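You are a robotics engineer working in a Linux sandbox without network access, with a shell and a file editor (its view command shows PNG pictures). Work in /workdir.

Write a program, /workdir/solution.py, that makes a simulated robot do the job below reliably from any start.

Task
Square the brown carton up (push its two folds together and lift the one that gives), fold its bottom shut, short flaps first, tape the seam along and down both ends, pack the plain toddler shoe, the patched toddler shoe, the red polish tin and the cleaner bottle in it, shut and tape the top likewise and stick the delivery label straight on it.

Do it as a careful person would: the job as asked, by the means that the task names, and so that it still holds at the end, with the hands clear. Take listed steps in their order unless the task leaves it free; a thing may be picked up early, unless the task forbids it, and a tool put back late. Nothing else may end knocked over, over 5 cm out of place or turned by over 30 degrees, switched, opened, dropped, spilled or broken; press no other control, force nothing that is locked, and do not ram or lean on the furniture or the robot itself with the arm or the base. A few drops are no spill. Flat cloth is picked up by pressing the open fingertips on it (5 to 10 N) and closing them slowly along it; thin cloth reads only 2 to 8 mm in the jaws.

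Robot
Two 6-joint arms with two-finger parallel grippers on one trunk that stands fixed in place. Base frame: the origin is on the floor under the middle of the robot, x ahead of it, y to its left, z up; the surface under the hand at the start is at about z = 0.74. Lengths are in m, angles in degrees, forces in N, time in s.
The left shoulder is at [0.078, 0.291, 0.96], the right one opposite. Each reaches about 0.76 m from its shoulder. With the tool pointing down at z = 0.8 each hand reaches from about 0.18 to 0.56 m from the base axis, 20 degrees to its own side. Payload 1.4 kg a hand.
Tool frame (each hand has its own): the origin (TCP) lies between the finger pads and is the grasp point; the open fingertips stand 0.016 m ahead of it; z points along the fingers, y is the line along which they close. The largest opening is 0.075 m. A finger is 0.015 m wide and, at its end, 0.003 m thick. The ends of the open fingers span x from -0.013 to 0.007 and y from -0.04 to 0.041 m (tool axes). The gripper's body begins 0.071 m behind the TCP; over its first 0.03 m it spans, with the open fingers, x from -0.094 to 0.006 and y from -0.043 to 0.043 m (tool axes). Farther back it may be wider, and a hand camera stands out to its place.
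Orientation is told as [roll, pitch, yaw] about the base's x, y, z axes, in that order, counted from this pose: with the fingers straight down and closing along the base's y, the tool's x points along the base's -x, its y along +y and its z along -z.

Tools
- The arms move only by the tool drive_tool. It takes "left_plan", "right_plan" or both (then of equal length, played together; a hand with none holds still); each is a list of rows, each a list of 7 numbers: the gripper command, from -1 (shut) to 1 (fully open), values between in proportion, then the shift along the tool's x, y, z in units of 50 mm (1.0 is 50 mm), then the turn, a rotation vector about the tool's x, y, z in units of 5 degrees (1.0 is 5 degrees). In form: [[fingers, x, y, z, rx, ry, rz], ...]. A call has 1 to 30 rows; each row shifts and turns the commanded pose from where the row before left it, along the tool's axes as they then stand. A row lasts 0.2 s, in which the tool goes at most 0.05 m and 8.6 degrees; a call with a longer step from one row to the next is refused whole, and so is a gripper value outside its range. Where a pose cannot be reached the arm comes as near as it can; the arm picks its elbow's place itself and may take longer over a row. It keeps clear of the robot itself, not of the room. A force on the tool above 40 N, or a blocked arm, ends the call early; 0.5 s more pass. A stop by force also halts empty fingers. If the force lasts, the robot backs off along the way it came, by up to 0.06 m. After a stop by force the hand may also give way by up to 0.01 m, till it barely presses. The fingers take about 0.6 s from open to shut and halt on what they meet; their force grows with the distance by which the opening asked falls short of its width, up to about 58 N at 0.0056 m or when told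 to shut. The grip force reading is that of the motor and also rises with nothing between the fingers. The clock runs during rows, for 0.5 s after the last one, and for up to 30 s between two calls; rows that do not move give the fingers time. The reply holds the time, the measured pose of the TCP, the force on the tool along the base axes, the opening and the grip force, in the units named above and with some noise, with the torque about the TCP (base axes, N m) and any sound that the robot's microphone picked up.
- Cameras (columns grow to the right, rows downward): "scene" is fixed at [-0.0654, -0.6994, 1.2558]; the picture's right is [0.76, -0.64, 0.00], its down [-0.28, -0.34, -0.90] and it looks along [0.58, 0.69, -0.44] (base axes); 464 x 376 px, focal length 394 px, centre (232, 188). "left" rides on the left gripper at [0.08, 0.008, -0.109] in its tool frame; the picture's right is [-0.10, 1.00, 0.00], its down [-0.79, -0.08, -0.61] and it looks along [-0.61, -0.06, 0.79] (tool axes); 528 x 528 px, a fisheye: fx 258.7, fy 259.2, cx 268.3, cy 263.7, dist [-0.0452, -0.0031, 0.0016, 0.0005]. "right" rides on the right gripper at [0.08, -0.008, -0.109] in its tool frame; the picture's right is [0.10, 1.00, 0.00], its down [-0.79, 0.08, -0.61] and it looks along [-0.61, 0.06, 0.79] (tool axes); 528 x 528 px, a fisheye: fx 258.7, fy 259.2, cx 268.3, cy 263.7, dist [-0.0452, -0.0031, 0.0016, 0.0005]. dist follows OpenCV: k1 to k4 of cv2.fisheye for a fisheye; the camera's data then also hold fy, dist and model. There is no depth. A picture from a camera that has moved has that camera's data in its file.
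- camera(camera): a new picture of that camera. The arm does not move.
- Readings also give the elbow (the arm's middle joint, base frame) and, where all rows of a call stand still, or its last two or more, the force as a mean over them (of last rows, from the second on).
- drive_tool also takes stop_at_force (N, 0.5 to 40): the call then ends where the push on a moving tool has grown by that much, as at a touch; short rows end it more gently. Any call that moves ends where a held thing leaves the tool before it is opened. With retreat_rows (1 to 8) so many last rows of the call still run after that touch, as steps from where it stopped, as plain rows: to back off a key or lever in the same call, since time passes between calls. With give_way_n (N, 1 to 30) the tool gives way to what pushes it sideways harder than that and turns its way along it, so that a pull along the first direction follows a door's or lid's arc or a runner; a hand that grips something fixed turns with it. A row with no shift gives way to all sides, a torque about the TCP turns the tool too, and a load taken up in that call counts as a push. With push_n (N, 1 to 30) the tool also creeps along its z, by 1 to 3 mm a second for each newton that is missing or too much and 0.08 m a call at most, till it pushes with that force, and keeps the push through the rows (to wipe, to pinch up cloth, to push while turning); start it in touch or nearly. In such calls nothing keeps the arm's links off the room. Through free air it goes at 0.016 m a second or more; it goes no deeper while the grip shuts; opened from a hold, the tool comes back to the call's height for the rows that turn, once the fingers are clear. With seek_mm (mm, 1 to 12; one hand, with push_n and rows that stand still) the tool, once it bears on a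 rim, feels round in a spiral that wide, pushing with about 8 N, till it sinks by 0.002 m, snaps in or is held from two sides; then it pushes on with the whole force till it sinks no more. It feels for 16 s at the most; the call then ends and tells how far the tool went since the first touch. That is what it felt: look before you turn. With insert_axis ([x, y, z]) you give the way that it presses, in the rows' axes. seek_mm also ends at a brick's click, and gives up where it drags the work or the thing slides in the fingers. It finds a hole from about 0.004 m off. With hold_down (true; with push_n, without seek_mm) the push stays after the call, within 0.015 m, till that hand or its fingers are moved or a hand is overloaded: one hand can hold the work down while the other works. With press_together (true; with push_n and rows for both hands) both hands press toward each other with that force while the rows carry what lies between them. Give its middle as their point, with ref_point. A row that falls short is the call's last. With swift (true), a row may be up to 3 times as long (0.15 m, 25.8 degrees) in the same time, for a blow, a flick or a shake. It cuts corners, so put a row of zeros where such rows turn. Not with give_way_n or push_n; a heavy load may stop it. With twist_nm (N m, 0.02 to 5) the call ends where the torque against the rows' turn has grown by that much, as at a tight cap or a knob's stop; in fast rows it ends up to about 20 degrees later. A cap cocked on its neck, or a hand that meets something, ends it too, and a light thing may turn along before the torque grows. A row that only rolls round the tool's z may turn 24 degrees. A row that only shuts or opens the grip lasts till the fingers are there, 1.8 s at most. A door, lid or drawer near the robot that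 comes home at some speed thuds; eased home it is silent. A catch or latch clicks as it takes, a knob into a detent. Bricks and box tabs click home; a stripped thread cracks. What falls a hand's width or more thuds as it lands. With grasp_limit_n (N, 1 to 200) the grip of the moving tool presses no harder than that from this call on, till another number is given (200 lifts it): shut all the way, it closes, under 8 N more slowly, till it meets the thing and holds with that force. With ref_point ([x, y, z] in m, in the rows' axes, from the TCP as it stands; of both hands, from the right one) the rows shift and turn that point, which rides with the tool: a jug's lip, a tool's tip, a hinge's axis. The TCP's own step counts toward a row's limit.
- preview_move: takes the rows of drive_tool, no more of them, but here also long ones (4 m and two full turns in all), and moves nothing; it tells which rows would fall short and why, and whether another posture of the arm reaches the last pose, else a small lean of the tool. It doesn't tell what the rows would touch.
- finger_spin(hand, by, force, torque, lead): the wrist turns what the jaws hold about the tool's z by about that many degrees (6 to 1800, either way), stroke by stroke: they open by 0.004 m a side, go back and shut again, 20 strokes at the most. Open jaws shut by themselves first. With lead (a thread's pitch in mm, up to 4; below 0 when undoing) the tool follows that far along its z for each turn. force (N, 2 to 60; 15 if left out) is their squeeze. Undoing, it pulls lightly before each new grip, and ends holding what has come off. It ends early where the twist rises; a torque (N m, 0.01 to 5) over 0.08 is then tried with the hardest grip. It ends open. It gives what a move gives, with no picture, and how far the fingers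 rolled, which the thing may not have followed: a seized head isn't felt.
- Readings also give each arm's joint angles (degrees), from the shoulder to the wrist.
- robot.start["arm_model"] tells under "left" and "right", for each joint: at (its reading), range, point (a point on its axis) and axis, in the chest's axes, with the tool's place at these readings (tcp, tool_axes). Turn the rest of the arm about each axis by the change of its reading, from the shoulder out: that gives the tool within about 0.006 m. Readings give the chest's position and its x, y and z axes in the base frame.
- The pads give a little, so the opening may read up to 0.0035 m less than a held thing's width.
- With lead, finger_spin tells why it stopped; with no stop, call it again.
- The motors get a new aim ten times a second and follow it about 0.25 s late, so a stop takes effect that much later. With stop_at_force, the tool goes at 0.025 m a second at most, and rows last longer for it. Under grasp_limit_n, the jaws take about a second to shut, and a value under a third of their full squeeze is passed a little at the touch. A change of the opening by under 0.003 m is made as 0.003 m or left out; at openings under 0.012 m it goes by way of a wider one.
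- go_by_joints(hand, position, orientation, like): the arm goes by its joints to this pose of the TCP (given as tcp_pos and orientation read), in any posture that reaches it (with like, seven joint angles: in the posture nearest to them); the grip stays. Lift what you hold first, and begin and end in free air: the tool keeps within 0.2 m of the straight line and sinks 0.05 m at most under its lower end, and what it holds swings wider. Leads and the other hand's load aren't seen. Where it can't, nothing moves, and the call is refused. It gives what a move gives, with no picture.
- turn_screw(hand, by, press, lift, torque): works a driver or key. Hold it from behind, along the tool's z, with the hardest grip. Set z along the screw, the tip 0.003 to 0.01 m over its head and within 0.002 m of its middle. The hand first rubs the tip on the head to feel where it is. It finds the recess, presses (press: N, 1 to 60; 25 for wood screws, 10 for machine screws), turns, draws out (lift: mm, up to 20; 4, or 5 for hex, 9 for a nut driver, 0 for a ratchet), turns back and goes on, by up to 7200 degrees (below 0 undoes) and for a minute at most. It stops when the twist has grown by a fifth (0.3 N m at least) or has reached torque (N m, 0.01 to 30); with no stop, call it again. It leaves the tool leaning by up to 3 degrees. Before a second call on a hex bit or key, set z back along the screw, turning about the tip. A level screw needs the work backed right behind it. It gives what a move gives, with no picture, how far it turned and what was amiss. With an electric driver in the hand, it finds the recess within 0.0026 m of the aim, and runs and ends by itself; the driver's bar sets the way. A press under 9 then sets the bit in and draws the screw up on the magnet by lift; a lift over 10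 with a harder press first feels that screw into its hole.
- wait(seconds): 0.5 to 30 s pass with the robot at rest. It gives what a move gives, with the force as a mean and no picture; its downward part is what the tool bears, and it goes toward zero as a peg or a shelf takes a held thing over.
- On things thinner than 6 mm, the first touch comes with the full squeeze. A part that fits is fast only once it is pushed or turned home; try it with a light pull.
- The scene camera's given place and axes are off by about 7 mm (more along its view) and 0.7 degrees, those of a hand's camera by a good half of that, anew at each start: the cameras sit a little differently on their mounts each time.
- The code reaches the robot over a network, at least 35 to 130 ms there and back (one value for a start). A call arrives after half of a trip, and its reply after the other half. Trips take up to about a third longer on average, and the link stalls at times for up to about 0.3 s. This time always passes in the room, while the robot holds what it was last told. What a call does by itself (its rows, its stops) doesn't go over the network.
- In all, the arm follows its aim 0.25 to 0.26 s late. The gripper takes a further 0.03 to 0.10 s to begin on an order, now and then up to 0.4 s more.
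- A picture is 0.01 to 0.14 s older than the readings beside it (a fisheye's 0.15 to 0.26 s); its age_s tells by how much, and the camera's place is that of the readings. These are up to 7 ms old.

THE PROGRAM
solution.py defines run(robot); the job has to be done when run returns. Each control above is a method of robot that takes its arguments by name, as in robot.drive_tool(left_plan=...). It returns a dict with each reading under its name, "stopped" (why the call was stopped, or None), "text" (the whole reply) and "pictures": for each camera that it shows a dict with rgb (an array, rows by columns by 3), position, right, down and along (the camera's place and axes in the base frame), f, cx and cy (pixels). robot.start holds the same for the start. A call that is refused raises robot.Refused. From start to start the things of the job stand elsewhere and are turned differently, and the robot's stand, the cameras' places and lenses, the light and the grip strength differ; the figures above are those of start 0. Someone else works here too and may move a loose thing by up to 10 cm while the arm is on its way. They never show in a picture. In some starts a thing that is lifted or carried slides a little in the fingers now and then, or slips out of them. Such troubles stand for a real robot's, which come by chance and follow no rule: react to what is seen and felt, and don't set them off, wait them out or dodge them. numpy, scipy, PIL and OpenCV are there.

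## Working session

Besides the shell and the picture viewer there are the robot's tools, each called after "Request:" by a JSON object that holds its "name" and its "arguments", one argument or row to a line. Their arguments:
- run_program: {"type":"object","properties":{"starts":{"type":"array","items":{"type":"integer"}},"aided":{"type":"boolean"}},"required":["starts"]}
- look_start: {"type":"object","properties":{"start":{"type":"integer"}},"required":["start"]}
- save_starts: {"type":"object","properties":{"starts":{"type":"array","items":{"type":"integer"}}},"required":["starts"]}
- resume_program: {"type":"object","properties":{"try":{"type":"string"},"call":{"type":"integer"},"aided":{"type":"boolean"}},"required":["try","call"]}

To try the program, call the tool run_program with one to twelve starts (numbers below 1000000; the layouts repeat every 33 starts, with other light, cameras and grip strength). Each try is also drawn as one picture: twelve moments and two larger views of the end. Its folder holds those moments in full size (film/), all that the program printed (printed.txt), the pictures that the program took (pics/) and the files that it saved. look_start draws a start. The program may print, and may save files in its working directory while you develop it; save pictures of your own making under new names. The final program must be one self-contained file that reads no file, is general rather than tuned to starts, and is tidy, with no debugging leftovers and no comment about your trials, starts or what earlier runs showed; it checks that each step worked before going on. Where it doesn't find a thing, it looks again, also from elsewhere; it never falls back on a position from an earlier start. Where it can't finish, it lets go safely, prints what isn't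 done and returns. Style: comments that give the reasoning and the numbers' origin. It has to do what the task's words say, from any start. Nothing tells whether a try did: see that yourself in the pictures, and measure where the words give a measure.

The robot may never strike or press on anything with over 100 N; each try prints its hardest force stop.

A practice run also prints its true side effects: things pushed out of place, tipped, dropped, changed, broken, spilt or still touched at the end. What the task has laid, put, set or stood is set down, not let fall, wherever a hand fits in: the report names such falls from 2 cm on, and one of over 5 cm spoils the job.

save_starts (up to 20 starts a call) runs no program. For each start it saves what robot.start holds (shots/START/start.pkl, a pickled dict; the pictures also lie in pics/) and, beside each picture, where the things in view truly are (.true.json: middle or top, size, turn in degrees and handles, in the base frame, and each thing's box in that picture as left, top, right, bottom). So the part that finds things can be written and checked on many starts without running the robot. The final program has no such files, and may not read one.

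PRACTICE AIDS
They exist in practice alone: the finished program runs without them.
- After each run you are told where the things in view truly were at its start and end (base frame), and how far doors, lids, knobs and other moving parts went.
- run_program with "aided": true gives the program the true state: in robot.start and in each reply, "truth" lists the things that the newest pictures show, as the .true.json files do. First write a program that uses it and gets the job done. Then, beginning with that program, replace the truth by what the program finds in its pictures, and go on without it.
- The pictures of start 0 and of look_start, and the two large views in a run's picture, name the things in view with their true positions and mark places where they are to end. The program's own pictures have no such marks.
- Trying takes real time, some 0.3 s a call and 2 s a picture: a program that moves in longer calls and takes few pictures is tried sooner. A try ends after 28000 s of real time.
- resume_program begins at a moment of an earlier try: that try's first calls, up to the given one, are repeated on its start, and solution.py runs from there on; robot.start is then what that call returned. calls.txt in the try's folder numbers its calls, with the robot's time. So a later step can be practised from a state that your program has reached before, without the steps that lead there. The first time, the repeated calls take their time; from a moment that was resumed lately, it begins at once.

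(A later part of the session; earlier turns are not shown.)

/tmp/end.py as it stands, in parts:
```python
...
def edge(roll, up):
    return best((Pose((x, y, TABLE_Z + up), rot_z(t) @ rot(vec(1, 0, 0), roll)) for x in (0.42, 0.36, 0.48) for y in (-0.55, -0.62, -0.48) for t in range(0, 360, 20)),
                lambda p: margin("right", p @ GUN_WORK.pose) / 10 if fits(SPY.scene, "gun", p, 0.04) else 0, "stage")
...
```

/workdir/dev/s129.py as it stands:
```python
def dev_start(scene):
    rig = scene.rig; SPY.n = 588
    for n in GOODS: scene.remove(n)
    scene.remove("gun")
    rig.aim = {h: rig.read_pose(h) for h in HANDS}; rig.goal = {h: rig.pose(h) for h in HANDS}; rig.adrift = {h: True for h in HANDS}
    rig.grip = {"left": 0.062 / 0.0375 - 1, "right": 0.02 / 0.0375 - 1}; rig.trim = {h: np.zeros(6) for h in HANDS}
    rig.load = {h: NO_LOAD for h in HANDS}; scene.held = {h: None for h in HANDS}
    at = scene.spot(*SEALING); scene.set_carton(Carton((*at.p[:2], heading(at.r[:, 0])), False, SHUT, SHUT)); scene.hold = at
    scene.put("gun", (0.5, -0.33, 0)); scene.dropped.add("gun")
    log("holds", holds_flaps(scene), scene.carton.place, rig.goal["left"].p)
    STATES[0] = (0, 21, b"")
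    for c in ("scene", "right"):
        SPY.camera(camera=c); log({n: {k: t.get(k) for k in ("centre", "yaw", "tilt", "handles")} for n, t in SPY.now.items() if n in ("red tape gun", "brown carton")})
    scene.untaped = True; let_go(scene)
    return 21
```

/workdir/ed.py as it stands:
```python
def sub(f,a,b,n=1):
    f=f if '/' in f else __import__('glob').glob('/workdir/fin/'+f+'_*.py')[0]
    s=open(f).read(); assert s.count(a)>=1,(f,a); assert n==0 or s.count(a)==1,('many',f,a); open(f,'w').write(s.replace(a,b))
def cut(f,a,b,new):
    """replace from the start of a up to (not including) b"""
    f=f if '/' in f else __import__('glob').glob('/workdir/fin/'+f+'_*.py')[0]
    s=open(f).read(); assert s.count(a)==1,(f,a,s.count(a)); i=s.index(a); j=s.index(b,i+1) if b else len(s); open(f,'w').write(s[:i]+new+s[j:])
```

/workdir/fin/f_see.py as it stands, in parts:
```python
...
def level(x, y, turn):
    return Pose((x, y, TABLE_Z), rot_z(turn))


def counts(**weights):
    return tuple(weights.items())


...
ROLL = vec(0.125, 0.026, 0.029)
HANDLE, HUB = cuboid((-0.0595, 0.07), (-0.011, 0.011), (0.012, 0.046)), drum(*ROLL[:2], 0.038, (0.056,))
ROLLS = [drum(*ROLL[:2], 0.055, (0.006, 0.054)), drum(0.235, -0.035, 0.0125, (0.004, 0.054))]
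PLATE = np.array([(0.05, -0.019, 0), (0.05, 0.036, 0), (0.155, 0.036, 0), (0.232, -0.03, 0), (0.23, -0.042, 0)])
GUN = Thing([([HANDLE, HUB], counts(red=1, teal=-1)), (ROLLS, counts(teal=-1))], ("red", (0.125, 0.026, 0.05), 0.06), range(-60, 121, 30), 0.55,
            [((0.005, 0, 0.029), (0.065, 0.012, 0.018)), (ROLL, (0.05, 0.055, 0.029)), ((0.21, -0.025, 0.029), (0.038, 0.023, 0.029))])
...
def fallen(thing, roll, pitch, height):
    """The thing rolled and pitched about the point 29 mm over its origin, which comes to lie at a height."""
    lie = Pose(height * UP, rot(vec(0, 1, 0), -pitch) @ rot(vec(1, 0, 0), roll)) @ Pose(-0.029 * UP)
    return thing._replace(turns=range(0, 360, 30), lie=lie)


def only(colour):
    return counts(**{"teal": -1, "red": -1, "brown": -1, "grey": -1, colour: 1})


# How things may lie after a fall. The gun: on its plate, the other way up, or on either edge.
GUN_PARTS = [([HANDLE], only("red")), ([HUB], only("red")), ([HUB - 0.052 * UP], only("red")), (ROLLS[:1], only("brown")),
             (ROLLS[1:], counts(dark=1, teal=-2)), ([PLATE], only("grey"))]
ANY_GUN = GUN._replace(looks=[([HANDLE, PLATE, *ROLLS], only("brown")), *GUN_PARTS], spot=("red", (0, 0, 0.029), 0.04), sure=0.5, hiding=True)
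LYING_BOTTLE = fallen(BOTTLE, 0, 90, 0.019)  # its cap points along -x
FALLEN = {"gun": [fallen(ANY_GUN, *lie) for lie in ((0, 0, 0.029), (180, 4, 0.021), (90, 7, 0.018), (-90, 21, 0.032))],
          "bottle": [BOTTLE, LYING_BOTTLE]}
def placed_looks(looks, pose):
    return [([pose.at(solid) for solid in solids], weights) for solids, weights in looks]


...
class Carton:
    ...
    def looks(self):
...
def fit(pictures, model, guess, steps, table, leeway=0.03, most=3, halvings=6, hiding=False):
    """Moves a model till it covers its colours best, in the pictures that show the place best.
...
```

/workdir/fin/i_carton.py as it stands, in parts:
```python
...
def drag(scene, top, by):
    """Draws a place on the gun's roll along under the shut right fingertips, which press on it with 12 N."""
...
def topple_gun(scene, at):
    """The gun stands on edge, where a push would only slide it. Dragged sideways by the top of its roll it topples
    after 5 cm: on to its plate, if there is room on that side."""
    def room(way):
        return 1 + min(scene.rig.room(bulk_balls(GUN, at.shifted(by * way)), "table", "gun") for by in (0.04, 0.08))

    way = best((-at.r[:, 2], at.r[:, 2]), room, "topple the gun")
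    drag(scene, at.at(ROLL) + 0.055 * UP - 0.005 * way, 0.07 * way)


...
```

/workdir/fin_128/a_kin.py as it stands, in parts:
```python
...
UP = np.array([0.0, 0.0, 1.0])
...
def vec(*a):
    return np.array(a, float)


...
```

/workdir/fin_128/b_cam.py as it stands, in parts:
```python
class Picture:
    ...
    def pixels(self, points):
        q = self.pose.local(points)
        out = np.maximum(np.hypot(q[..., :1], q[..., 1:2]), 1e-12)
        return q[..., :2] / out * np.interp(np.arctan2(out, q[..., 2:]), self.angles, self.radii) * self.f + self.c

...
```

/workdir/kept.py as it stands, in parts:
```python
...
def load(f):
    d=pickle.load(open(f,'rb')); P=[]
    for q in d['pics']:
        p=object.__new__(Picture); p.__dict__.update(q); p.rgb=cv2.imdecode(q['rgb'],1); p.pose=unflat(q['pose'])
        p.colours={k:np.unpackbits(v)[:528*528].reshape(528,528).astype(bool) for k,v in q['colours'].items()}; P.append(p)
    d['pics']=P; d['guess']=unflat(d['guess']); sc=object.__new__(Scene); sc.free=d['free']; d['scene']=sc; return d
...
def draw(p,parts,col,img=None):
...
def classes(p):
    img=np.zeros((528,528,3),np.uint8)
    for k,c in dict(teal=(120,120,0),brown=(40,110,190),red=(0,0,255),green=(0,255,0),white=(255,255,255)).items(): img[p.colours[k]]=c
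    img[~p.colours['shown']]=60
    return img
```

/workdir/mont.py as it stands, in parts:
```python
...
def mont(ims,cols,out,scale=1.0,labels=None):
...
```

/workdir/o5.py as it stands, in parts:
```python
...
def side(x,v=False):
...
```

Request:
{"name": "resume_program", "arguments": {
  "try": "129_start200",
  "call": 588,
  "aided": true
}}

```text
start 200: the program ran to its end; ended at 1323 s after 67 calls; force stops 0; side effects: none; picture: runs/132_start200/film.png
truly, at the start (base frame, m): brown carton middle [0.434, -0.004, 0.742], turned -95.0 degrees; plain toddler shoe middle [0.325, 0.277, 0.761], turned -1.0 degrees; brown carton inside top [0.385, 0.001, 0.828], turned -95.0 degrees; patched toddler shoe middle [0.461, 0.176, 0.761], turned 80.0 degrees; red polish tin middle [0.455, 0.342, 0.752], turned -77.0 degrees; cleaner bottle middle [0.639, 0.179, 0.784], turned -138.0 degrees; delivery label middle [0.572, 0.301, 0.815], turned -76.0 degrees; brown carton back bottom flap middle [0.32, -0.164, 0.752], turned to 0.0 degrees (shut 90.0, open 0.0); brown carton front bottom flap middle [0.336, 0.005, 0.742], turned to 0.0 degrees (shut 90.0, open 0.0); brown carton left bottom flap middle [0.343, 0.04, 0.749], turned to 0.0 degrees (shut 90.0, open 0.0); brown carton right bottom flap middle [0.32, -0.199, 0.745], turned to -0.0 degrees (shut 90.0, open 0.0); brown carton back wall middle [0.418, -0.173, 0.752], turned to 178.0 degrees (shut 90.0, open 0.0); brown carton left wall middle [0.438, 0.031, 0.749], turned to 2.0 degrees (shut 90.0, open 0.0); brown carton right wall middle [0.415, -0.208, 0.745], turned to 2.0 degrees (shut 90.0, open 0.0); label feeder middle [0.597, 0.307, 0.777], turned -76.0 degrees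; brown carton back top flap middle [0.517, -0.183, 0.752], turned to 0.0 degrees (shut 90.0, open 0.0)
truly, at the end (base frame, m): brown carton middle [0.496, -0.06, 0.797], turned -48.0 degrees; delivery label middle [0.572, 0.301, 0.815], turned -76.0 degrees; label feeder middle [0.597, 0.307, 0.777], turned -76.0 degrees; brown carton back top flap middle [0.388, -0.148, 0.879], turned to 53.4 degrees (shut 90.0, open 0.0); brown carton right top flap middle [0.483, -0.173, 0.847], turned to 92.4 degrees (shut 90.0, open 0.0); brown carton front top flap middle [0.47, -0.083, 0.879], turned to 53.4 degrees (shut 90.0, open 0.0); brown carton back wall middle [0.363, -0.171, 0.797], turned to 87.9 degrees (shut 90.0, open 0.0); brown carton right wall middle [0.511, -0.206, 0.797], turned to 92.1 degrees (shut 90.0, open 0.0); brown carton left top flap middle [0.375, -0.058, 0.85], turned to 89.1 degrees (shut 90.0, open 0.0)
truly, parts that move: brown carton back bottom flap turns from 90 (shut) to 0 (open) degrees: 0 at the start, 0 to 90 on the way, 90 at the end; brown carton front bottom flap turns from 90 (shut) to 0 (open) degrees: 0 at the start, 0 to 0 on the way, 0 at the end; brown carton left bottom flap turns from 90 (shut) to 0 (open) degrees: 0 at the start, 0 to 0 on the way, 0 at the end; brown carton right bottom flap turns from 90 (shut) to 0 (open) degrees: -0 at the start, -0 to 89.7 on the way, 89.7 at the end; brown carton back wall turns from 90 (shut) to 0 (open) degrees: 178 at the start, 87.9 to 178 on the way, 87.9 at the end; brown carton left wall turns from 90 (shut) to 0 (open) degrees: 2 at the start, 2 to 92.1 on the way, 92.1 at the end; brown carton right wall turns from 90 (shut) to 0 (open) degrees: 2 at the start, 2 to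 92.1 on the way, 92.1 at the end; brown carton back top flap turns from 90 (shut) to 0 (open) degrees: 0 at the start, 0 to 80.3 on the way, 53.4 at the end
Trying to have the tape gun ready again: the gun is not to be seen
```

```bash
cd /workdir && grep -v "^#[0-9]*$" runs/132_start200/log.txt | cut -c1-170 | head -110
```

```text
holds True [  0.42    -0.11   131.2847] [ 0.4139 -0.0907  0.8784]
#589 cam scene babf=90 batf=80 frtf=78 letf=90 lew=92 ritf=92
{'brown carton': {'centre': [0.496, -0.06, 0.797], 'yaw': -48.0, 'tilt': 90, 'handles': None}, 'red tape gun': {'centre': [0.649, -0.386, 0.79], 'yaw': -170.0, 'tilt': 90
#590 cam right 
{'brown carton': {'centre': [0.496, -0.06, 0.797], 'yaw': -48.0, 'tilt': 90, 'handles': None}, 'red tape gun': {'centre': [0.649, -0.386, 0.79], 'yaw': -170.0, 'tilt': 90
#591 R[254,-106,921] F[1,3,2] o32 e[0,0,0]
#592 L[408,-89,945] F[0,1,-2] o62 e[-6,6,-16]
#593 L[396,-75,958] F[0,-1,-1] o62 e[-5,5,-15]
#594 R[246,-106,949] F[1,0,-2] o32 e[0,1,0]
#596 L[377,294,1180] F[0,0,-2] o62 e[1,-1,0]
#598 R[366,-359,1184] F[-1,2,-5] o32 e[-1,0,2]
#599 R[296,-170,978] F[3,0,2] o32 e[0,0,0]
#601 cam right babf=90 batf=53 frtf=53 letf=89 lew=92 ritf=92
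#602 R[386,-250,977] F[-4,0,0] o32 e[0,-1,0]
#604 cam right 
   carton 0.427 -0.106 131 off -2 10 -1 shear -2 q0.97
== 21 have the tape gun ready again  call 604 t1097 cpu1
#605 R[536,-299,933] F[-9,0,-2] o32 e[1,1,1]
#607 cam right babf=90 batf=53 frtf=53 letf=89 lew=92 ribf=90 ritf=92
#608 R[535,-403,908] F[-2,1,0] o32 e[-1,2,-1]
#610 cam right babf=90 batf=53 frtf=53 letf=89 lew=92 ritf=92
   search gun 0.736 -0.365 190 off -4 0 -2 tilt 90 q0.96 [ 0.4 -0.9  0. ]
   best topple the gun [ 0.179  -0.9838  0.    ] 1.02
   best reach the gun  1
#611 R[536,-402,907] F[5,-1,2] o0 e[-1,2,-1]
#612 R[604,-387,906] F[-4,0,0] o0 e[-2,0,2]
#613 R[605,-388,903] F[4,-1,1] o0 e[-1,0,0]
   MOVED red tape gun [  7. -63.   0.] tilt 90
#614 R[618,-460,878] F[-3,1,-2] o0 e[0,-3,-2]
#615 R[618,-460,901] F[-2,1,-2] o0 e[0,-3,-2]
#616 R[491,-381,990] F[-1,0,2] o0 e[1,0,1]
#618 cam right 
#619 R[508,-491,910] F[3,-1,1] o0 e[-2,0,1]
#621 cam right babf=90 batf=53 frtf=53 ritf=92
   search gun 0.719 -0.382 220 off -6 7 3 tilt 90 q0.38 [ 0.4 -0.9  0. ]
#622 R[339,-130,919] F[5,2,1] o0 e[-2,-1,0]
#624 cam right babf=90 batf=53 frtf=53 letf=89 lew=92 ritf=92
   search gun 0.720 -0.382 220 q0.38 [ 0.4 -0.9  0. ]
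#625 R[468,-108,949] F[-7,-2,-2] o0 e[0,-1,0]
#627 cam right babf=90 batf=53 frtf=53 letf=89 lew=92 ribf=90 ritf=92
   search gun 0.719 -0.382 220 off -6 7 3 tilt 90 q0.39 [ 0.4 -0.9  0. ]
#628 R[451,-378,902] F[5,0,1] o0 e[-1,-1,0]
#630 cam right babf=90 batf=53 frtf=53 letf=89 lew=92 ritf=92
   search gun 0.719 -0.381 220 off -6 8 3 tilt 90 q0.23 [ 0.4 -0.9  0. ]
#631 R[292,-376,919] F[3,0,1] o0 e[3,0,0]
#633 cam right 
   search gun 0.719 -0.381 220 off -6 8 3 tilt 90 q0.23 [ 0.4 -0.9  0. ]
#634 R[403,-607,920] F[-6,6,-3] o0 e[0,-1,1]
#636 cam right ritf=92
   search gun 0.719 -0.382 220 off -6 7 3 tilt 90 q0.47 [ 0.4 -0.9  0. ]
#637 R[366,-359,1181] F[2,-1,4] o0 e[-1,0,-1]
#638 L[342,34,924] F[-1,1,1] o62 e[-1,1,1]
#640 cam left babf=90 batf=53 frtf=53 letf=89 lew=92 ritf=92
   search gun 0.719 -0.382 220 q0.47 [ 0.4 -0.9  0. ]
#641 L[502,80,902] F[0,0,1] o62 e[-2,0,0]
#643 cam left 
   search gun 0.719 -0.382 220 q0.47 [ 0.4 -0.9  0. ]
#644 L[487,286,917] F[-3,0,-1] o62 e[1,-1,-1]
#646 cam left batf=53 frtf=53 letf=89 lew=92 ritf=92
   search gun 0.719 -0.382 220 q0.47 [ 0.4 -0.9  0. ]
#647 L[285,285,920] F[3,0,1] o62 e[-1,1,0]
#649 cam left 
   search gun 0.719 -0.382 220 q0.47 [ 0.4 -0.9  0. ]
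#650 L[409,454,900] F[-4,-2,-1] o62 e[-1,-2,-1]
#652 cam left batf=53 frtf=53 ritf=92
   search gun 0.719 -0.382 220 q0.47 [ 0.4 -0.9  0. ]
TROUBLE  the gun is not to be seen | locate < known < right_gun < put_gun_aside
#653 cam scene 
#654 cam left 
#655 cam right batf=53 frtf=53 letf=89 ritf=92
```

```bash
cd /workdir && cat > /tmp/g.py <<'E'
exec(open('/workdir/kept.py').read())
ims=[];L=[]
d=load('/workdir/runs/132_start200/fit_630_gun.pkl'); shape=FALLEN['gun'][3]
P=[d['pics'][i] for i in (0,1,4)]+load('/workdir/runs/132_start200/fit_610_gun.pkl')['pics'][1:2]; X=[d['x']]*3+[vec(0.736,-0.365,190)]
def crop(img,c): x,y=np.clip(c.astype(int),100,428); return cv2.resize(img[y-100:y+100,x-100:x+100],None,fx=2,fy=2,interpolation=0)
top=[];bot=[]
for p,x in zip(P,X):
    at=level(*x)@shape.lie; c=p.pixels(at.at(ROLL)[None])[0]
    top.append(crop(draw(p,placed_looks(shape.looks[:1],at),(255,255,0)),c)); k=classes(p); k[p.colours['grey']&p.colours['shown']]=(200,150,200); bot.append(crop(k,c))
    print(fit([p],lambda x:placed_looks(shape.looks,level(*x)@shape.lie),x,vec(.008,.008,10),d['scene'].on_table,hiding=True))
mont(top+bot,4,'/workdir/v/m1.png',1)
E
python3 /tmp/g.py; grep -n "def sort_colours" -A48 fin/f_see.py | cut -c1-190; grep -n "    def score" -A22 fin/f_see.py | head -30; grep -n "def is_teal" -A12 fin/*.py | cut -c1-190
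```

```text
(array([  0.722 ,  -0.3825, 218.4375]), np.float64(-0.03954611969696035))
(array([  0.7185,  -0.383 , 220.    ]), np.float64(0.8439177428784014))
(array([  0.7133,  -0.381 , 220.    ]), np.float64(-0.0941713360688752))
(array([  0.736 ,  -0.3648, 190.625 ]), np.float64(1.2060721886200716))
3:def sort_colours(picture, table, arms):
4-    """Gives the picture its map of colours, told from the table's own tint; the robot's arms count as none.
5-
6-    From the table's tint, greys lie at (0.33, 0), card at (0.52, -0.28), red at (1.2, -0.05) and the
7-    bottle's cap at (-0.3, -0.55); the limits lie between these.
8-    """
9-    u, v = np.moveaxis(tints(picture) - table, -1, 0)
10-    light = cv2.GaussianBlur(picture.rgb[..., 1].astype(np.float32), (0, 0), 0.7)
11-    hidden = np.zeros(u.shape, np.uint8)
12-    away = np.linalg.norm(arms[:, :3] - picture.pose.p, axis=1)
13-    ahead = (picture.pose.local(arms[:, :3])[:, 2] > 0.2 * away) & (away > 2 * arms[:, 3])
14-    for at, size in zip(picture.pixels(arms[ahead, :3]), (arms[ahead, 3] + 0.005) / away[ahead] * picture.f[0]):
15-        cv2.circle(hidden, tuple(at.astype(int).tolist()), int(1.1 * size), 1, -1)
16-    lit = picture.rgb.max(axis=-1) > 20
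17-    teal = lit & (u < 0.17) & (abs(v + 0.02) < 0.13)
18-    red = lit & (u > 0.65) & (v > 0.06 - 0.3 * u)
19-    brown = lit & (u > 0.36) & (v < -0.17) & ~red
20-    green = lit & (u < 0.12) & (v < -0.22)
21-    bare = np.median(light[teal]) if teal.any() else 100
22-    grey = (abs(u - 0.33) < 0.14) & (abs(v) < 0.17)
23-    white = grey & (light > 1.35 * bare) & (hidden == 0)
24-    dark = (light < 1.1 * bare) & (light > 8) & (hidden == 0)
25-    # Scuffed paint lies on the line from the table's tint toward (0.33, -0.1).
26-    paint = ndimage.binary_opening(lit & (u < 0.25) & (abs(v + 0.3 * np.maximum(u, 0)) < 0.06) & (hidden == 0), np.ones((3, 3)))
27-    picture.colours = {"teal": teal, "paint": paint, "red": red, "brown": brown, "green": green, "white": white, "paper": white,
28-                       "grey": lit & grey, "dark": dark, "rest": lit & ~red, "shown": (hidden == 0) & (light > 8)}
29-
30-
31-# The room's walls are brown and white, too: these colours tell of the carton and the label only where the table is behind.
32-ONLY_OVER_TABLE = {"brown", "paper", "grey"}
33-
34-
35-class View:
36-    """One place of a picture as a pinhole camera would see it, so that straight edges are straight."""
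37-
38-    HALF = 110  # pixels
39-
40-    def __init__(self, picture, centre, radius, table):
41-        ray = centre - picture.pose.p
42-        self.picture, self.pose = picture, Pose(picture.pose.p, tool_axes(ray, picture.pose.r[:, 0]))
43-        self.f = self.HALF / math.tan(math.asin(min(radius / np.linalg.norm(ray), 0.88)))
44-        across = (np.arange(2 * self.HALF + 1) - self.HALF) / self.f
45-        x, y = np.meshgrid(across, across)
46-        rays = np.stack([x, y, np.ones_like(x)], axis=-1) @ self.pose.r.T
47-        self.at = picture.pixels(self.pose.p + rays).astype(np.float32)
48-        self.over_table = table(self.pose.p + rays * (TABLE_Z - self.pose.p[2]) / np.minimum(rays[..., 2:], -1e-3))
49-        self.maps = {}
50-
51-    def worth(self, weights):
67:    def score(self, parts, hiding=False):
68-        """With `hiding`, the first part is the whole outline, and of the others the nearer ones hide the farther."""
69-        total, covered = 0.0, np.uint8(0)
70-        if hiding:
71-            parts = sorted(parts[1:], key=lambda part: np.linalg.norm(part[0][0].mean(axis=0) - self.pose.p))
72-        for solids, weights in parts:
73-            mask = self.outline(solids) & ~covered
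74-            covered = covered | mask if hiding else covered
75-            total += cv2.mean(self.worth(weights), mask)[0] * cv2.countNonZero(mask)
76-        return total
77-
78-
79-def climb(score, start, steps, halvings):
80-    """Compass search: it copes with a score that counts whole pixels."""
81-    x, best, steps = np.array(start, float), score(start), np.array(steps, float)
82-    for _ in range(halvings):
83-        for _ in range(12):
84-            before = x
85-            for move in np.diag(steps)[steps > 0]:
86-                for sign in (1, -1):
87-                    value = score(x + sign * move)
88-                    if value > best:
89-                        x, best = x + sign * move, value
--
272:    def score(x):
273-        parts = model(x)
274-        return np.mean([view.score(parts, hiding) / area for view, area in zip(views, areas)])
275-
276-    return climb(score, guess, steps, halvings)
277-
fin/e_calib.py:18:def is_teal(off):
fin/e_calib.py-19-    """Whether a tint, told from the table's own, is loosely that of its paint."""
fin/e_calib.py-20-    return (off[..., 0] < 0.13) & (off[..., 1] > -0.19)
fin/e_calib.py-21-
fin/e_calib.py-22-
fin/e_calib.py-23-def table_tint(pictures):
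fin/e_calib.py-24-    """The paint's tint under one camera's colour cast. It fills a fifth of the pictures, and nothing as large has less red."""
fin/e_calib.py-25-    tint = np.vstack([tints(picture)[picture.rgb[..., 1] > 25] for picture in pictures])
fin/e_calib.py-26-    paint = np.median(tint[tint[:, 0] < np.percentile(tint[:, 0], 15)], axis=0)
fin/e_calib.py-27-    for _ in range(2):
fin/e_calib.py-28-        paint = np.median(tint[is_teal(tint - paint)], axis=0)
fin/e_calib.py-29-    return paint
fin/e_calib.py-30-
```

View /workdir/v/m1.png

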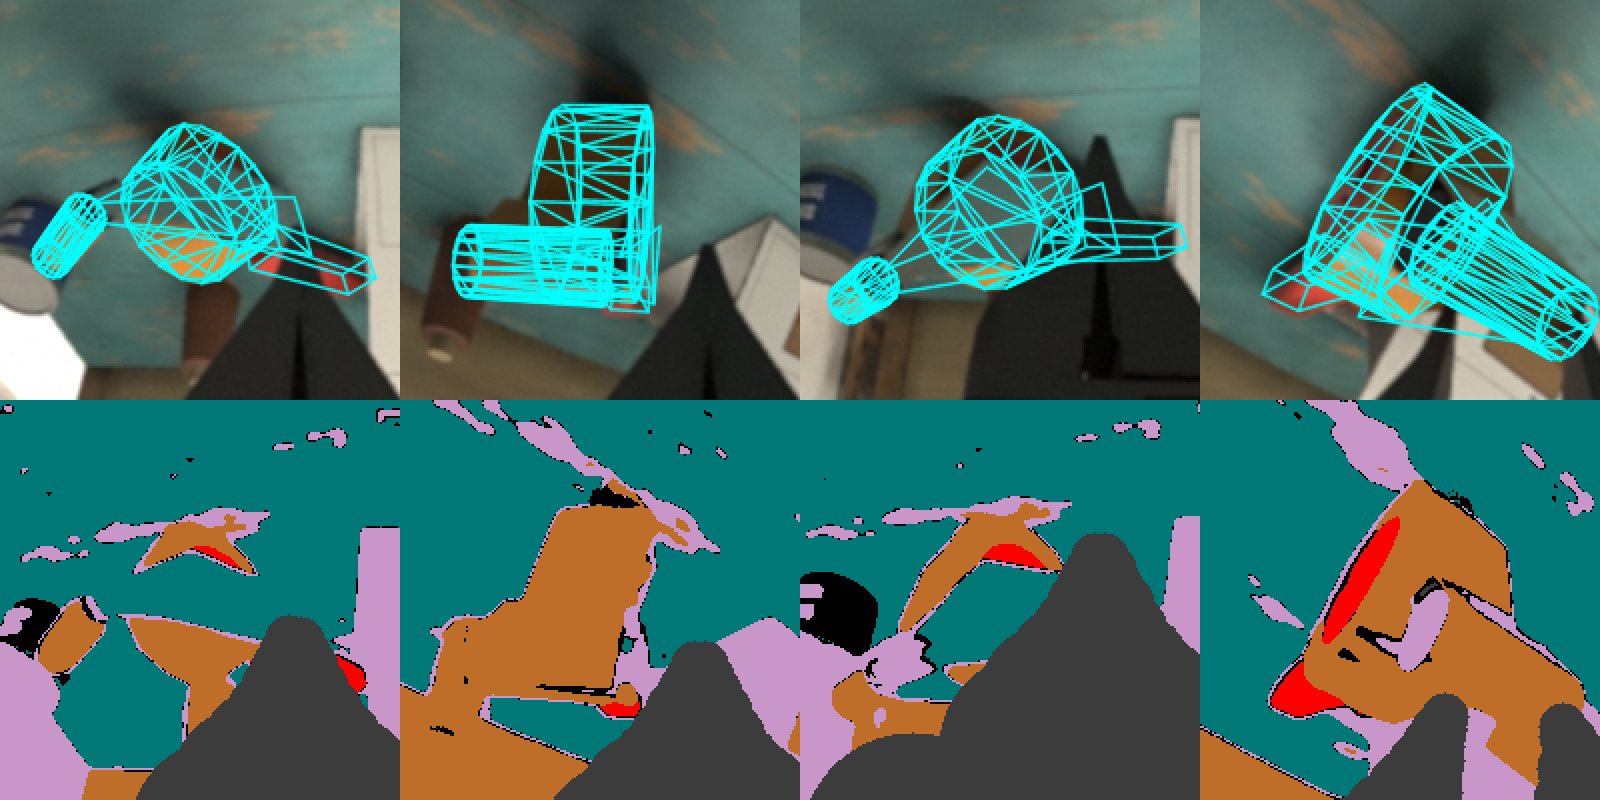

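```bash
cd /workdir && cat > /tmp/e.py <<'E'
exec(open('/workdir/ed.py').read())
sub('i','''    """The gun stands on edge, where a push would only slide it. Dragged sideways by the top of its roll it topples
    after 5 cm: on to its plate, if there is room on that side."""
''','''    """The gun stands on edge, where a push would only slide it. Dragged sideways by the leading rim of its roll it
    topples after 5 cm: on to its plate, if there is room on that side."""
''')
sub('i','drag(scene, at.at(ROLL) + 0.055 * UP - 0.005 * way, 0.07 * way)','drag(scene, at.at(ROLL) + 0.055 * UP + 0.014 * way, 0.075 * way - 0.01 * UP)')
cut('f','GUN_PARTS = [','LYING_BOTTLE =','''def fallen_gun(roll, pitch, height):
    steel = counts(grey=1, teal=1 if abs(roll) == 90 else -1, red=-1, brown=-1)  # upright, the plate mirrors the table
    looks = [([HANDLE, PLATE, *ROLLS], only("brown")), ([HANDLE], only("red")), ([HUB], only("red")), ([HUB - 0.052 * UP], only("red")),
             (ROLLS[:1], only("brown")), (ROLLS[1:], counts(dark=1, teal=-2)), ([PLATE], steel)]
    return fallen(GUN._replace(looks=looks, spot=("red", (0, 0, 0.029), 0.04), sure=0.5, hiding=True), roll, pitch, height)


# How things may lie after a fall. The gun: on its plate, the other way up, or on either edge.
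''')
sub('f','''# How things may lie after a fall. The gun: on its plate, the other way up, or on either edge.
def fallen_gun''','def fallen_gun')
sub('f','[fallen(ANY_GUN, *lie) for lie in','[fallen_gun(*lie) for lie in')
E
python3 /tmp/e.py && sed -n 156,180p fin/f_see.py && python3 /tmp/g.py && python3 go.py 130_start200 15 halt=1 dry=0 end=dev/s129.py
```

```text
def fallen(thing, roll, pitch, height):
    """The thing rolled and pitched about the point 29 mm over its origin, which comes to lie at a height."""
    lie = Pose(height * UP, rot(vec(0, 1, 0), -pitch) @ rot(vec(1, 0, 0), roll)) @ Pose(-0.029 * UP)
    return thing._replace(turns=range(0, 360, 30), lie=lie)


def only(colour):
    return counts(**{"teal": -1, "red": -1, "brown": -1, "grey": -1, colour: 1})


def fallen_gun(roll, pitch, height):
    steel = counts(grey=1, teal=1 if abs(roll) == 90 else -1, red=-1, brown=-1)  # upright, the plate mirrors the table
    looks = [([HANDLE, PLATE, *ROLLS], only("brown")), ([HANDLE], only("red")), ([HUB], only("red")), ([HUB - 0.052 * UP], only("red")),
             (ROLLS[:1], only("brown")), (ROLLS[1:], counts(dark=1, teal=-2)), ([PLATE], steel)]
    return fallen(GUN._replace(looks=looks, spot=("red", (0, 0, 0.029), 0.04), sure=0.5, hiding=True), roll, pitch, height)


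# How things may lie after a fall. The gun: on its plate, the other way up, or on either edge.
LYING_BOTTLE = fallen(BOTTLE, 0, 90, 0.019)  # its cap points along -x
FALLEN = {"gun": [fallen_gun(*lie) for lie in ((0, 0, 0.029), (180, 4, 0.021), (90, 7, 0.018), (-90, 21, 0.032))],
          "bottle": [BOTTLE, LYING_BOTTLE]}


def placed_looks(looks, pose):
    return [([pose.at(solid) for solid in solids], weights) for solids, weights in looks]
(array([  0.716 ,  -0.3802, 220.    ]), np.float64(0.923219765496206))
(array([  0.7163,  -0.3815, 220.3125]), np.float64(0.939837189758716))
(array([  0.714 ,  -0.3815, 221.25  ]), np.float64(1.0810948237149562))
(array([  0.736 ,  -0.3648, 190.625 ]), np.float64(1.2060721886200716))
runs/130_start200 call 352
```

Request:
{"name": "resume_program", "arguments": {
  "try": "129_start200",
  "call": 588,
  "aided": true
}}

```text
start 200: the program ran to its end; ended at 1359 s after 106 calls; force stops 0; side effects: none; picture: runs/133_start200/film.png
truly, at the start (base frame, m): brown carton middle [0.434, -0.004, 0.742], turned -95.0 degrees; plain toddler shoe middle [0.325, 0.277, 0.761], turned -1.0 degrees; brown carton inside top [0.385, 0.001, 0.828], turned -95.0 degrees; patched toddler shoe middle [0.461, 0.176, 0.761], turned 80.0 degrees; red polish tin middle [0.455, 0.342, 0.752], turned -77.0 degrees; cleaner bottle middle [0.639, 0.179, 0.784], turned -138.0 degrees; delivery label middle [0.572, 0.301, 0.815], turned -76.0 degrees; brown carton back bottom flap middle [0.32, -0.164, 0.752], turned to 0.0 degrees (shut 90.0, open 0.0); brown carton front bottom flap middle [0.336, 0.005, 0.742], turned to 0.0 degrees (shut 90.0, open 0.0); brown carton left bottom flap middle [0.343, 0.04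, 0.749], turned to 0.0 degrees (shut 90.0, open 0.0); brown carton right bottom flap middle [0.32, -0.199, 0.745], turned to -0.0 degrees (shut 90.0, open 0.0); brown carton back wall middle [0.418, -0.173, 0.752], turned to 178.0 degrees (shut 90.0, open 0.0); brown carton left wall middle [0.438, 0.031, 0.749], turned to 2.0 degrees (shut 90.0, open 0.0); brown carton right wall middle [0.415, -0.208, 0.745], turned to 2.0 degrees (shut 90.0, open 0.0); label feeder middle [0.597, 0.307, 0.777], turned -76.0 degrees; brown carton back top flap middle [0.517, -0.183, 0.752], turned to 0.0 degrees (shut 90.0, open 0.0)
truly, at the end (base frame, m): brown carton middle [0.496, -0.06, 0.797], turned -48.0 degrees; delivery label middle [0.572, 0.301, 0.815], turned -76.0 degrees; red tape gun middle [0.641, -0.424, 0.767], turned -178.0 degrees; cone of thread middle [0.785, -0.5, 0.796], turned -89.0 degrees; shoe tacks can middle [0.675, -0.655, 0.779], turned -90.0 degrees; brown carton right wall middle [0.511, -0.206, 0.797], turned to 92.1 degrees (shut 90.0, open 0.0); brown carton right top flap middle [0.483, -0.173, 0.847], turned to 92.4 degrees (shut 90.0, open 0.0); carton leaflet middle [0.708, -0.136, 0.873], turned -94.0 degrees; brown carton right bottom flap middle [0.483, -0.173, 0.745], turned to 89.7 degrees (shut 90.0, open 0.0); brown carton back top flap middle [0.388, -0.148, 0.879], turned to 53.4 degrees (shut 90.0, open 0.0); brown carton back wall middle [0.363, -0.171, 0.797], turned to 87.9 degrees (shut 90.0, open 0.0); brown carton front top flap middle [0.47, -0.083, 0.879], turned to 53.4 degrees (shut 90.0, open 0.0); brown carton back bottom flap middle [0.395, -0.142, 0.742], turned to 90.0 degrees (shut 90.0, open 0.0)
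truly, parts that move: brown carton back bottom flap turns from 90 (shut) to 0 (open) degrees: 0 at the start, 0 to 90 on the way, 90 at the end; brown carton front bottom flap turns from 90 (shut) to 0 (open) degrees: 0 at the start, 0 to 0 on the way, 0 at the end; brown carton left bottom flap turns from 90 (shut) to 0 (open) degrees: 0 at the start, 0 to 0 on the way, 0 at the end; brown carton right bottom flap turns from 90 (shut) to 0 (open) degrees: -0 at the start, -0 to 89.7 on the way, 89.7 at the end; brown carton back wall turns from 90 (shut) to 0 (open) degrees: 178 at the start, 87.9 to 178 on the way, 87.9 at the end; brown carton left wall turns from 90 (shut) to 0 (open) degrees: 2 at the start, 2 to 92.1 on the way, 92.1 at the end; brown carton right wall turns from 90 (shut) to 0 (open) degrees: 2 at the start, 2 to 92.1 on the way, 92.1 at the end; brown carton back top flap turns from 90 (shut) to 0 (open) degrees: 0 at the start, 0 to 80.3 on the way, 53.4 at the end
Trying to have the tape gun ready again: the gun does not get back on to its plate
```

```bash
cd /workdir && grep -v "^#[0-9]*$" runs/133_start200/log.txt | sed -n '/== 21/,$p' | grep -v "^#.* cam" | cut -c1-150 | head -70
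```

```text
== 21 have the tape gun ready again  call 604 t1097 cpu1
#605 R[535,-299,933] F[-8,1,-3] o32 e[1,1,1]
#608 R[535,-403,908] F[8,-2,2] o32 e[-1,1,-1]
   search gun 0.737 -0.365 190 off -3 1 -2 tilt 90 q0.94 [ 0.4 -0.9  0. ]
   best topple the gun [ 0.1736 -0.9848  0.    ] 1.02
   best reach the gun  1
#611 R[536,-402,908] F[4,-1,1] o0 e[0,2,-1]
#612 R[608,-405,908] F[0,0,2] o0 e[-1,1,3]
#613 R[610,-406,903] F[-8,2,-2] o0 e[0,0,1]
#614 R[622,-483,859] F[9,-4,0] o0 e[0,-2,-2]
#615 R[622,-482,890] F[-2,0,-2] o0 e[0,-2,-2]
#616 R[492,-380,989] F[0,-1,0] o0 e[1,0,1]
#619 R[510,-491,911] F[-2,2,0] o0 e[-1,-1,2]
   search gun 0.644 -0.428 240 off -92 -75 43 tilt 90 q0.25 [ 0.4 -0.9  0. ]
#622 R[339,-130,919] F[4,2,0] o0 e[-2,-1,0]
   search gun 0.649 -0.200 110 off -87 153 -87 tilt 90 q0.37 
#625 R[468,-107,949] F[-6,-3,-2] o0 e[0,0,-1]
   search gun 0.651 -0.241 151 off -85 112 -46 tilt 90 q0.46 [ 0.4 -0.9  0. ]
#628 R[451,-378,902] F[6,-1,1] o0 e[-1,-1,1]
   search gun 0.731 -0.351 195 off -5 2 -2 tilt 90 q0.78 [ 0.4 -0.9  0. ]
   best topple the gun [ 0.2641 -0.9645  0.    ] 1.03
   best reach the gun  1
#631 R[450,-378,902] F[2,-1,0] o0 e[-2,-1,1]
#632 R[604,-403,903] F[-7,2,0] o0 e[-2,-1,-1]
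#633 R[606,-402,905] F[-4,1,-2] o0 e[-1,-1,0]
#634 R[627,-477,860] F[3,0,-1] o0 e[0,-2,-3]
#635 R[627,-477,893] F[8,-2,-1] o0 e[0,-2,-2]
#636 R[492,-378,990] F[0,-1,1] o0 e[2,0,1]
#639 R[464,-375,885] F[5,-2,-1] o0 e[0,-1,-1]
   search gun 0.734 -0.349 -165 off -8 9 1 tilt 90 q0.90 [ 0.4 -0.9  0. ]
   best topple the gun [ 0.2641 -0.9645  0.    ] 1.02
   best reach the gun  1
#642 R[464,-374,884] F[2,-1,-1] o0 e[-1,-1,-2]
#643 R[609,-400,905] F[1,1,1] o0 e[0,0,1]
#644 R[609,-401,904] F[-4,0,0] o0 e[1,0,1]
#645 R[627,-476,858] F[-2,0,-1] o0 e[0,-2,-3]
#646 R[628,-476,890] F[-3,1,-1] o0 e[1,-3,-3]
#647 R[493,-378,990] F[5,-1,2] o0 e[2,-1,2]
#650 R[467,-373,885] F[4,0,0] o0 e[1,-1,0]
   search gun 0.745 -0.354 190 off -4 8 1 tilt 90 q0.82 [ 0.4 -0.9  0. ]
   best topple the gun [ 0.1736 -0.9848  0.    ] 1.03
   best reach the gun  1
#653 R[467,-373,885] F[2,-1,0] o0 e[0,-1,-1]
#654 R[615,-395,905] F[-7,2,0] o0 e[0,0,1]
#655 R[617,-396,905] F[-6,0,-1] o0 e[1,-1,2]
#656 R[628,-471,859] F[-1,0,-1] o0 e[0,-2,-2]
#657 R[630,-471,891] F[1,-1,-2] o0 e[1,-2,-2]
#658 R[526,-322,912] F[-1,0,2] o0 e[2,-1,2]
#661 R[521,-484,910] F[-8,4,-2] o0 e[0,-2,1]
   search gun 0.618 -0.394 278 off -134 -29 92 tilt 90 q0.16 [ 0.4 -0.9  0. ]
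#664 R[340,-131,921] F[3,3,0] o0 e[-1,-2,1]
   search gun 0.745 -0.347 190 off -7 18 4 tilt 90 q0.79 [ 0.4 -0.9  0. ]
   best topple the gun [ 0.1736 -0.9848  0.    ] 1.03
   best reach the gun  1
#667 R[340,-131,920] F[1,1,1] o0 e[-1,-2,1]
#668 R[615,-389,906] F[-7,2,0] o0 e[-1,-1,1]
#669 R[616,-387,905] F[0,-1,2] o0 e[0,-1,2]
#670 R[629,-463,859] F[0,0,-2] o0 e[0,-2,-3]
#671 R[629,-463,891] F[3,-2,-2] o0 e[0,-2,-2]
#672 R[525,-316,911] F[-1,0,1] o0 e[2,-1,2]
#675 R[523,-478,910] F[-7,4,-2] o0 e[2,-2,1]
   search gun 0.629 -0.401 275 off -126 -35 92 tilt 90 q0.18 [ 0.4 -0.9  0. ]
#678 R[340,-130,919] F[1,0,0] o0 e[0,-1,0]
   search gun 0.644 -0.204 112 off -111 162 -70 tilt 90 q0.43 
#681 R[468,-108,950] F[-6,-3,-2] o0 e[1,-1,1]
   search gun 0.626 -0.226 90 off -129 140 -93 tilt 90 q0.34 
#684 R[485,-415,920] F[-7,3,-1] o0 e[2,-1,1]
   search gun 0.748 -0.360 -176 off -7 6 1 tilt 90 q0.73 [ 0.4 -0.9  0. ]
   best topple the gun [ 0.0654 -0.9979  0.    ] 1.02
   best reach the gun  1
```

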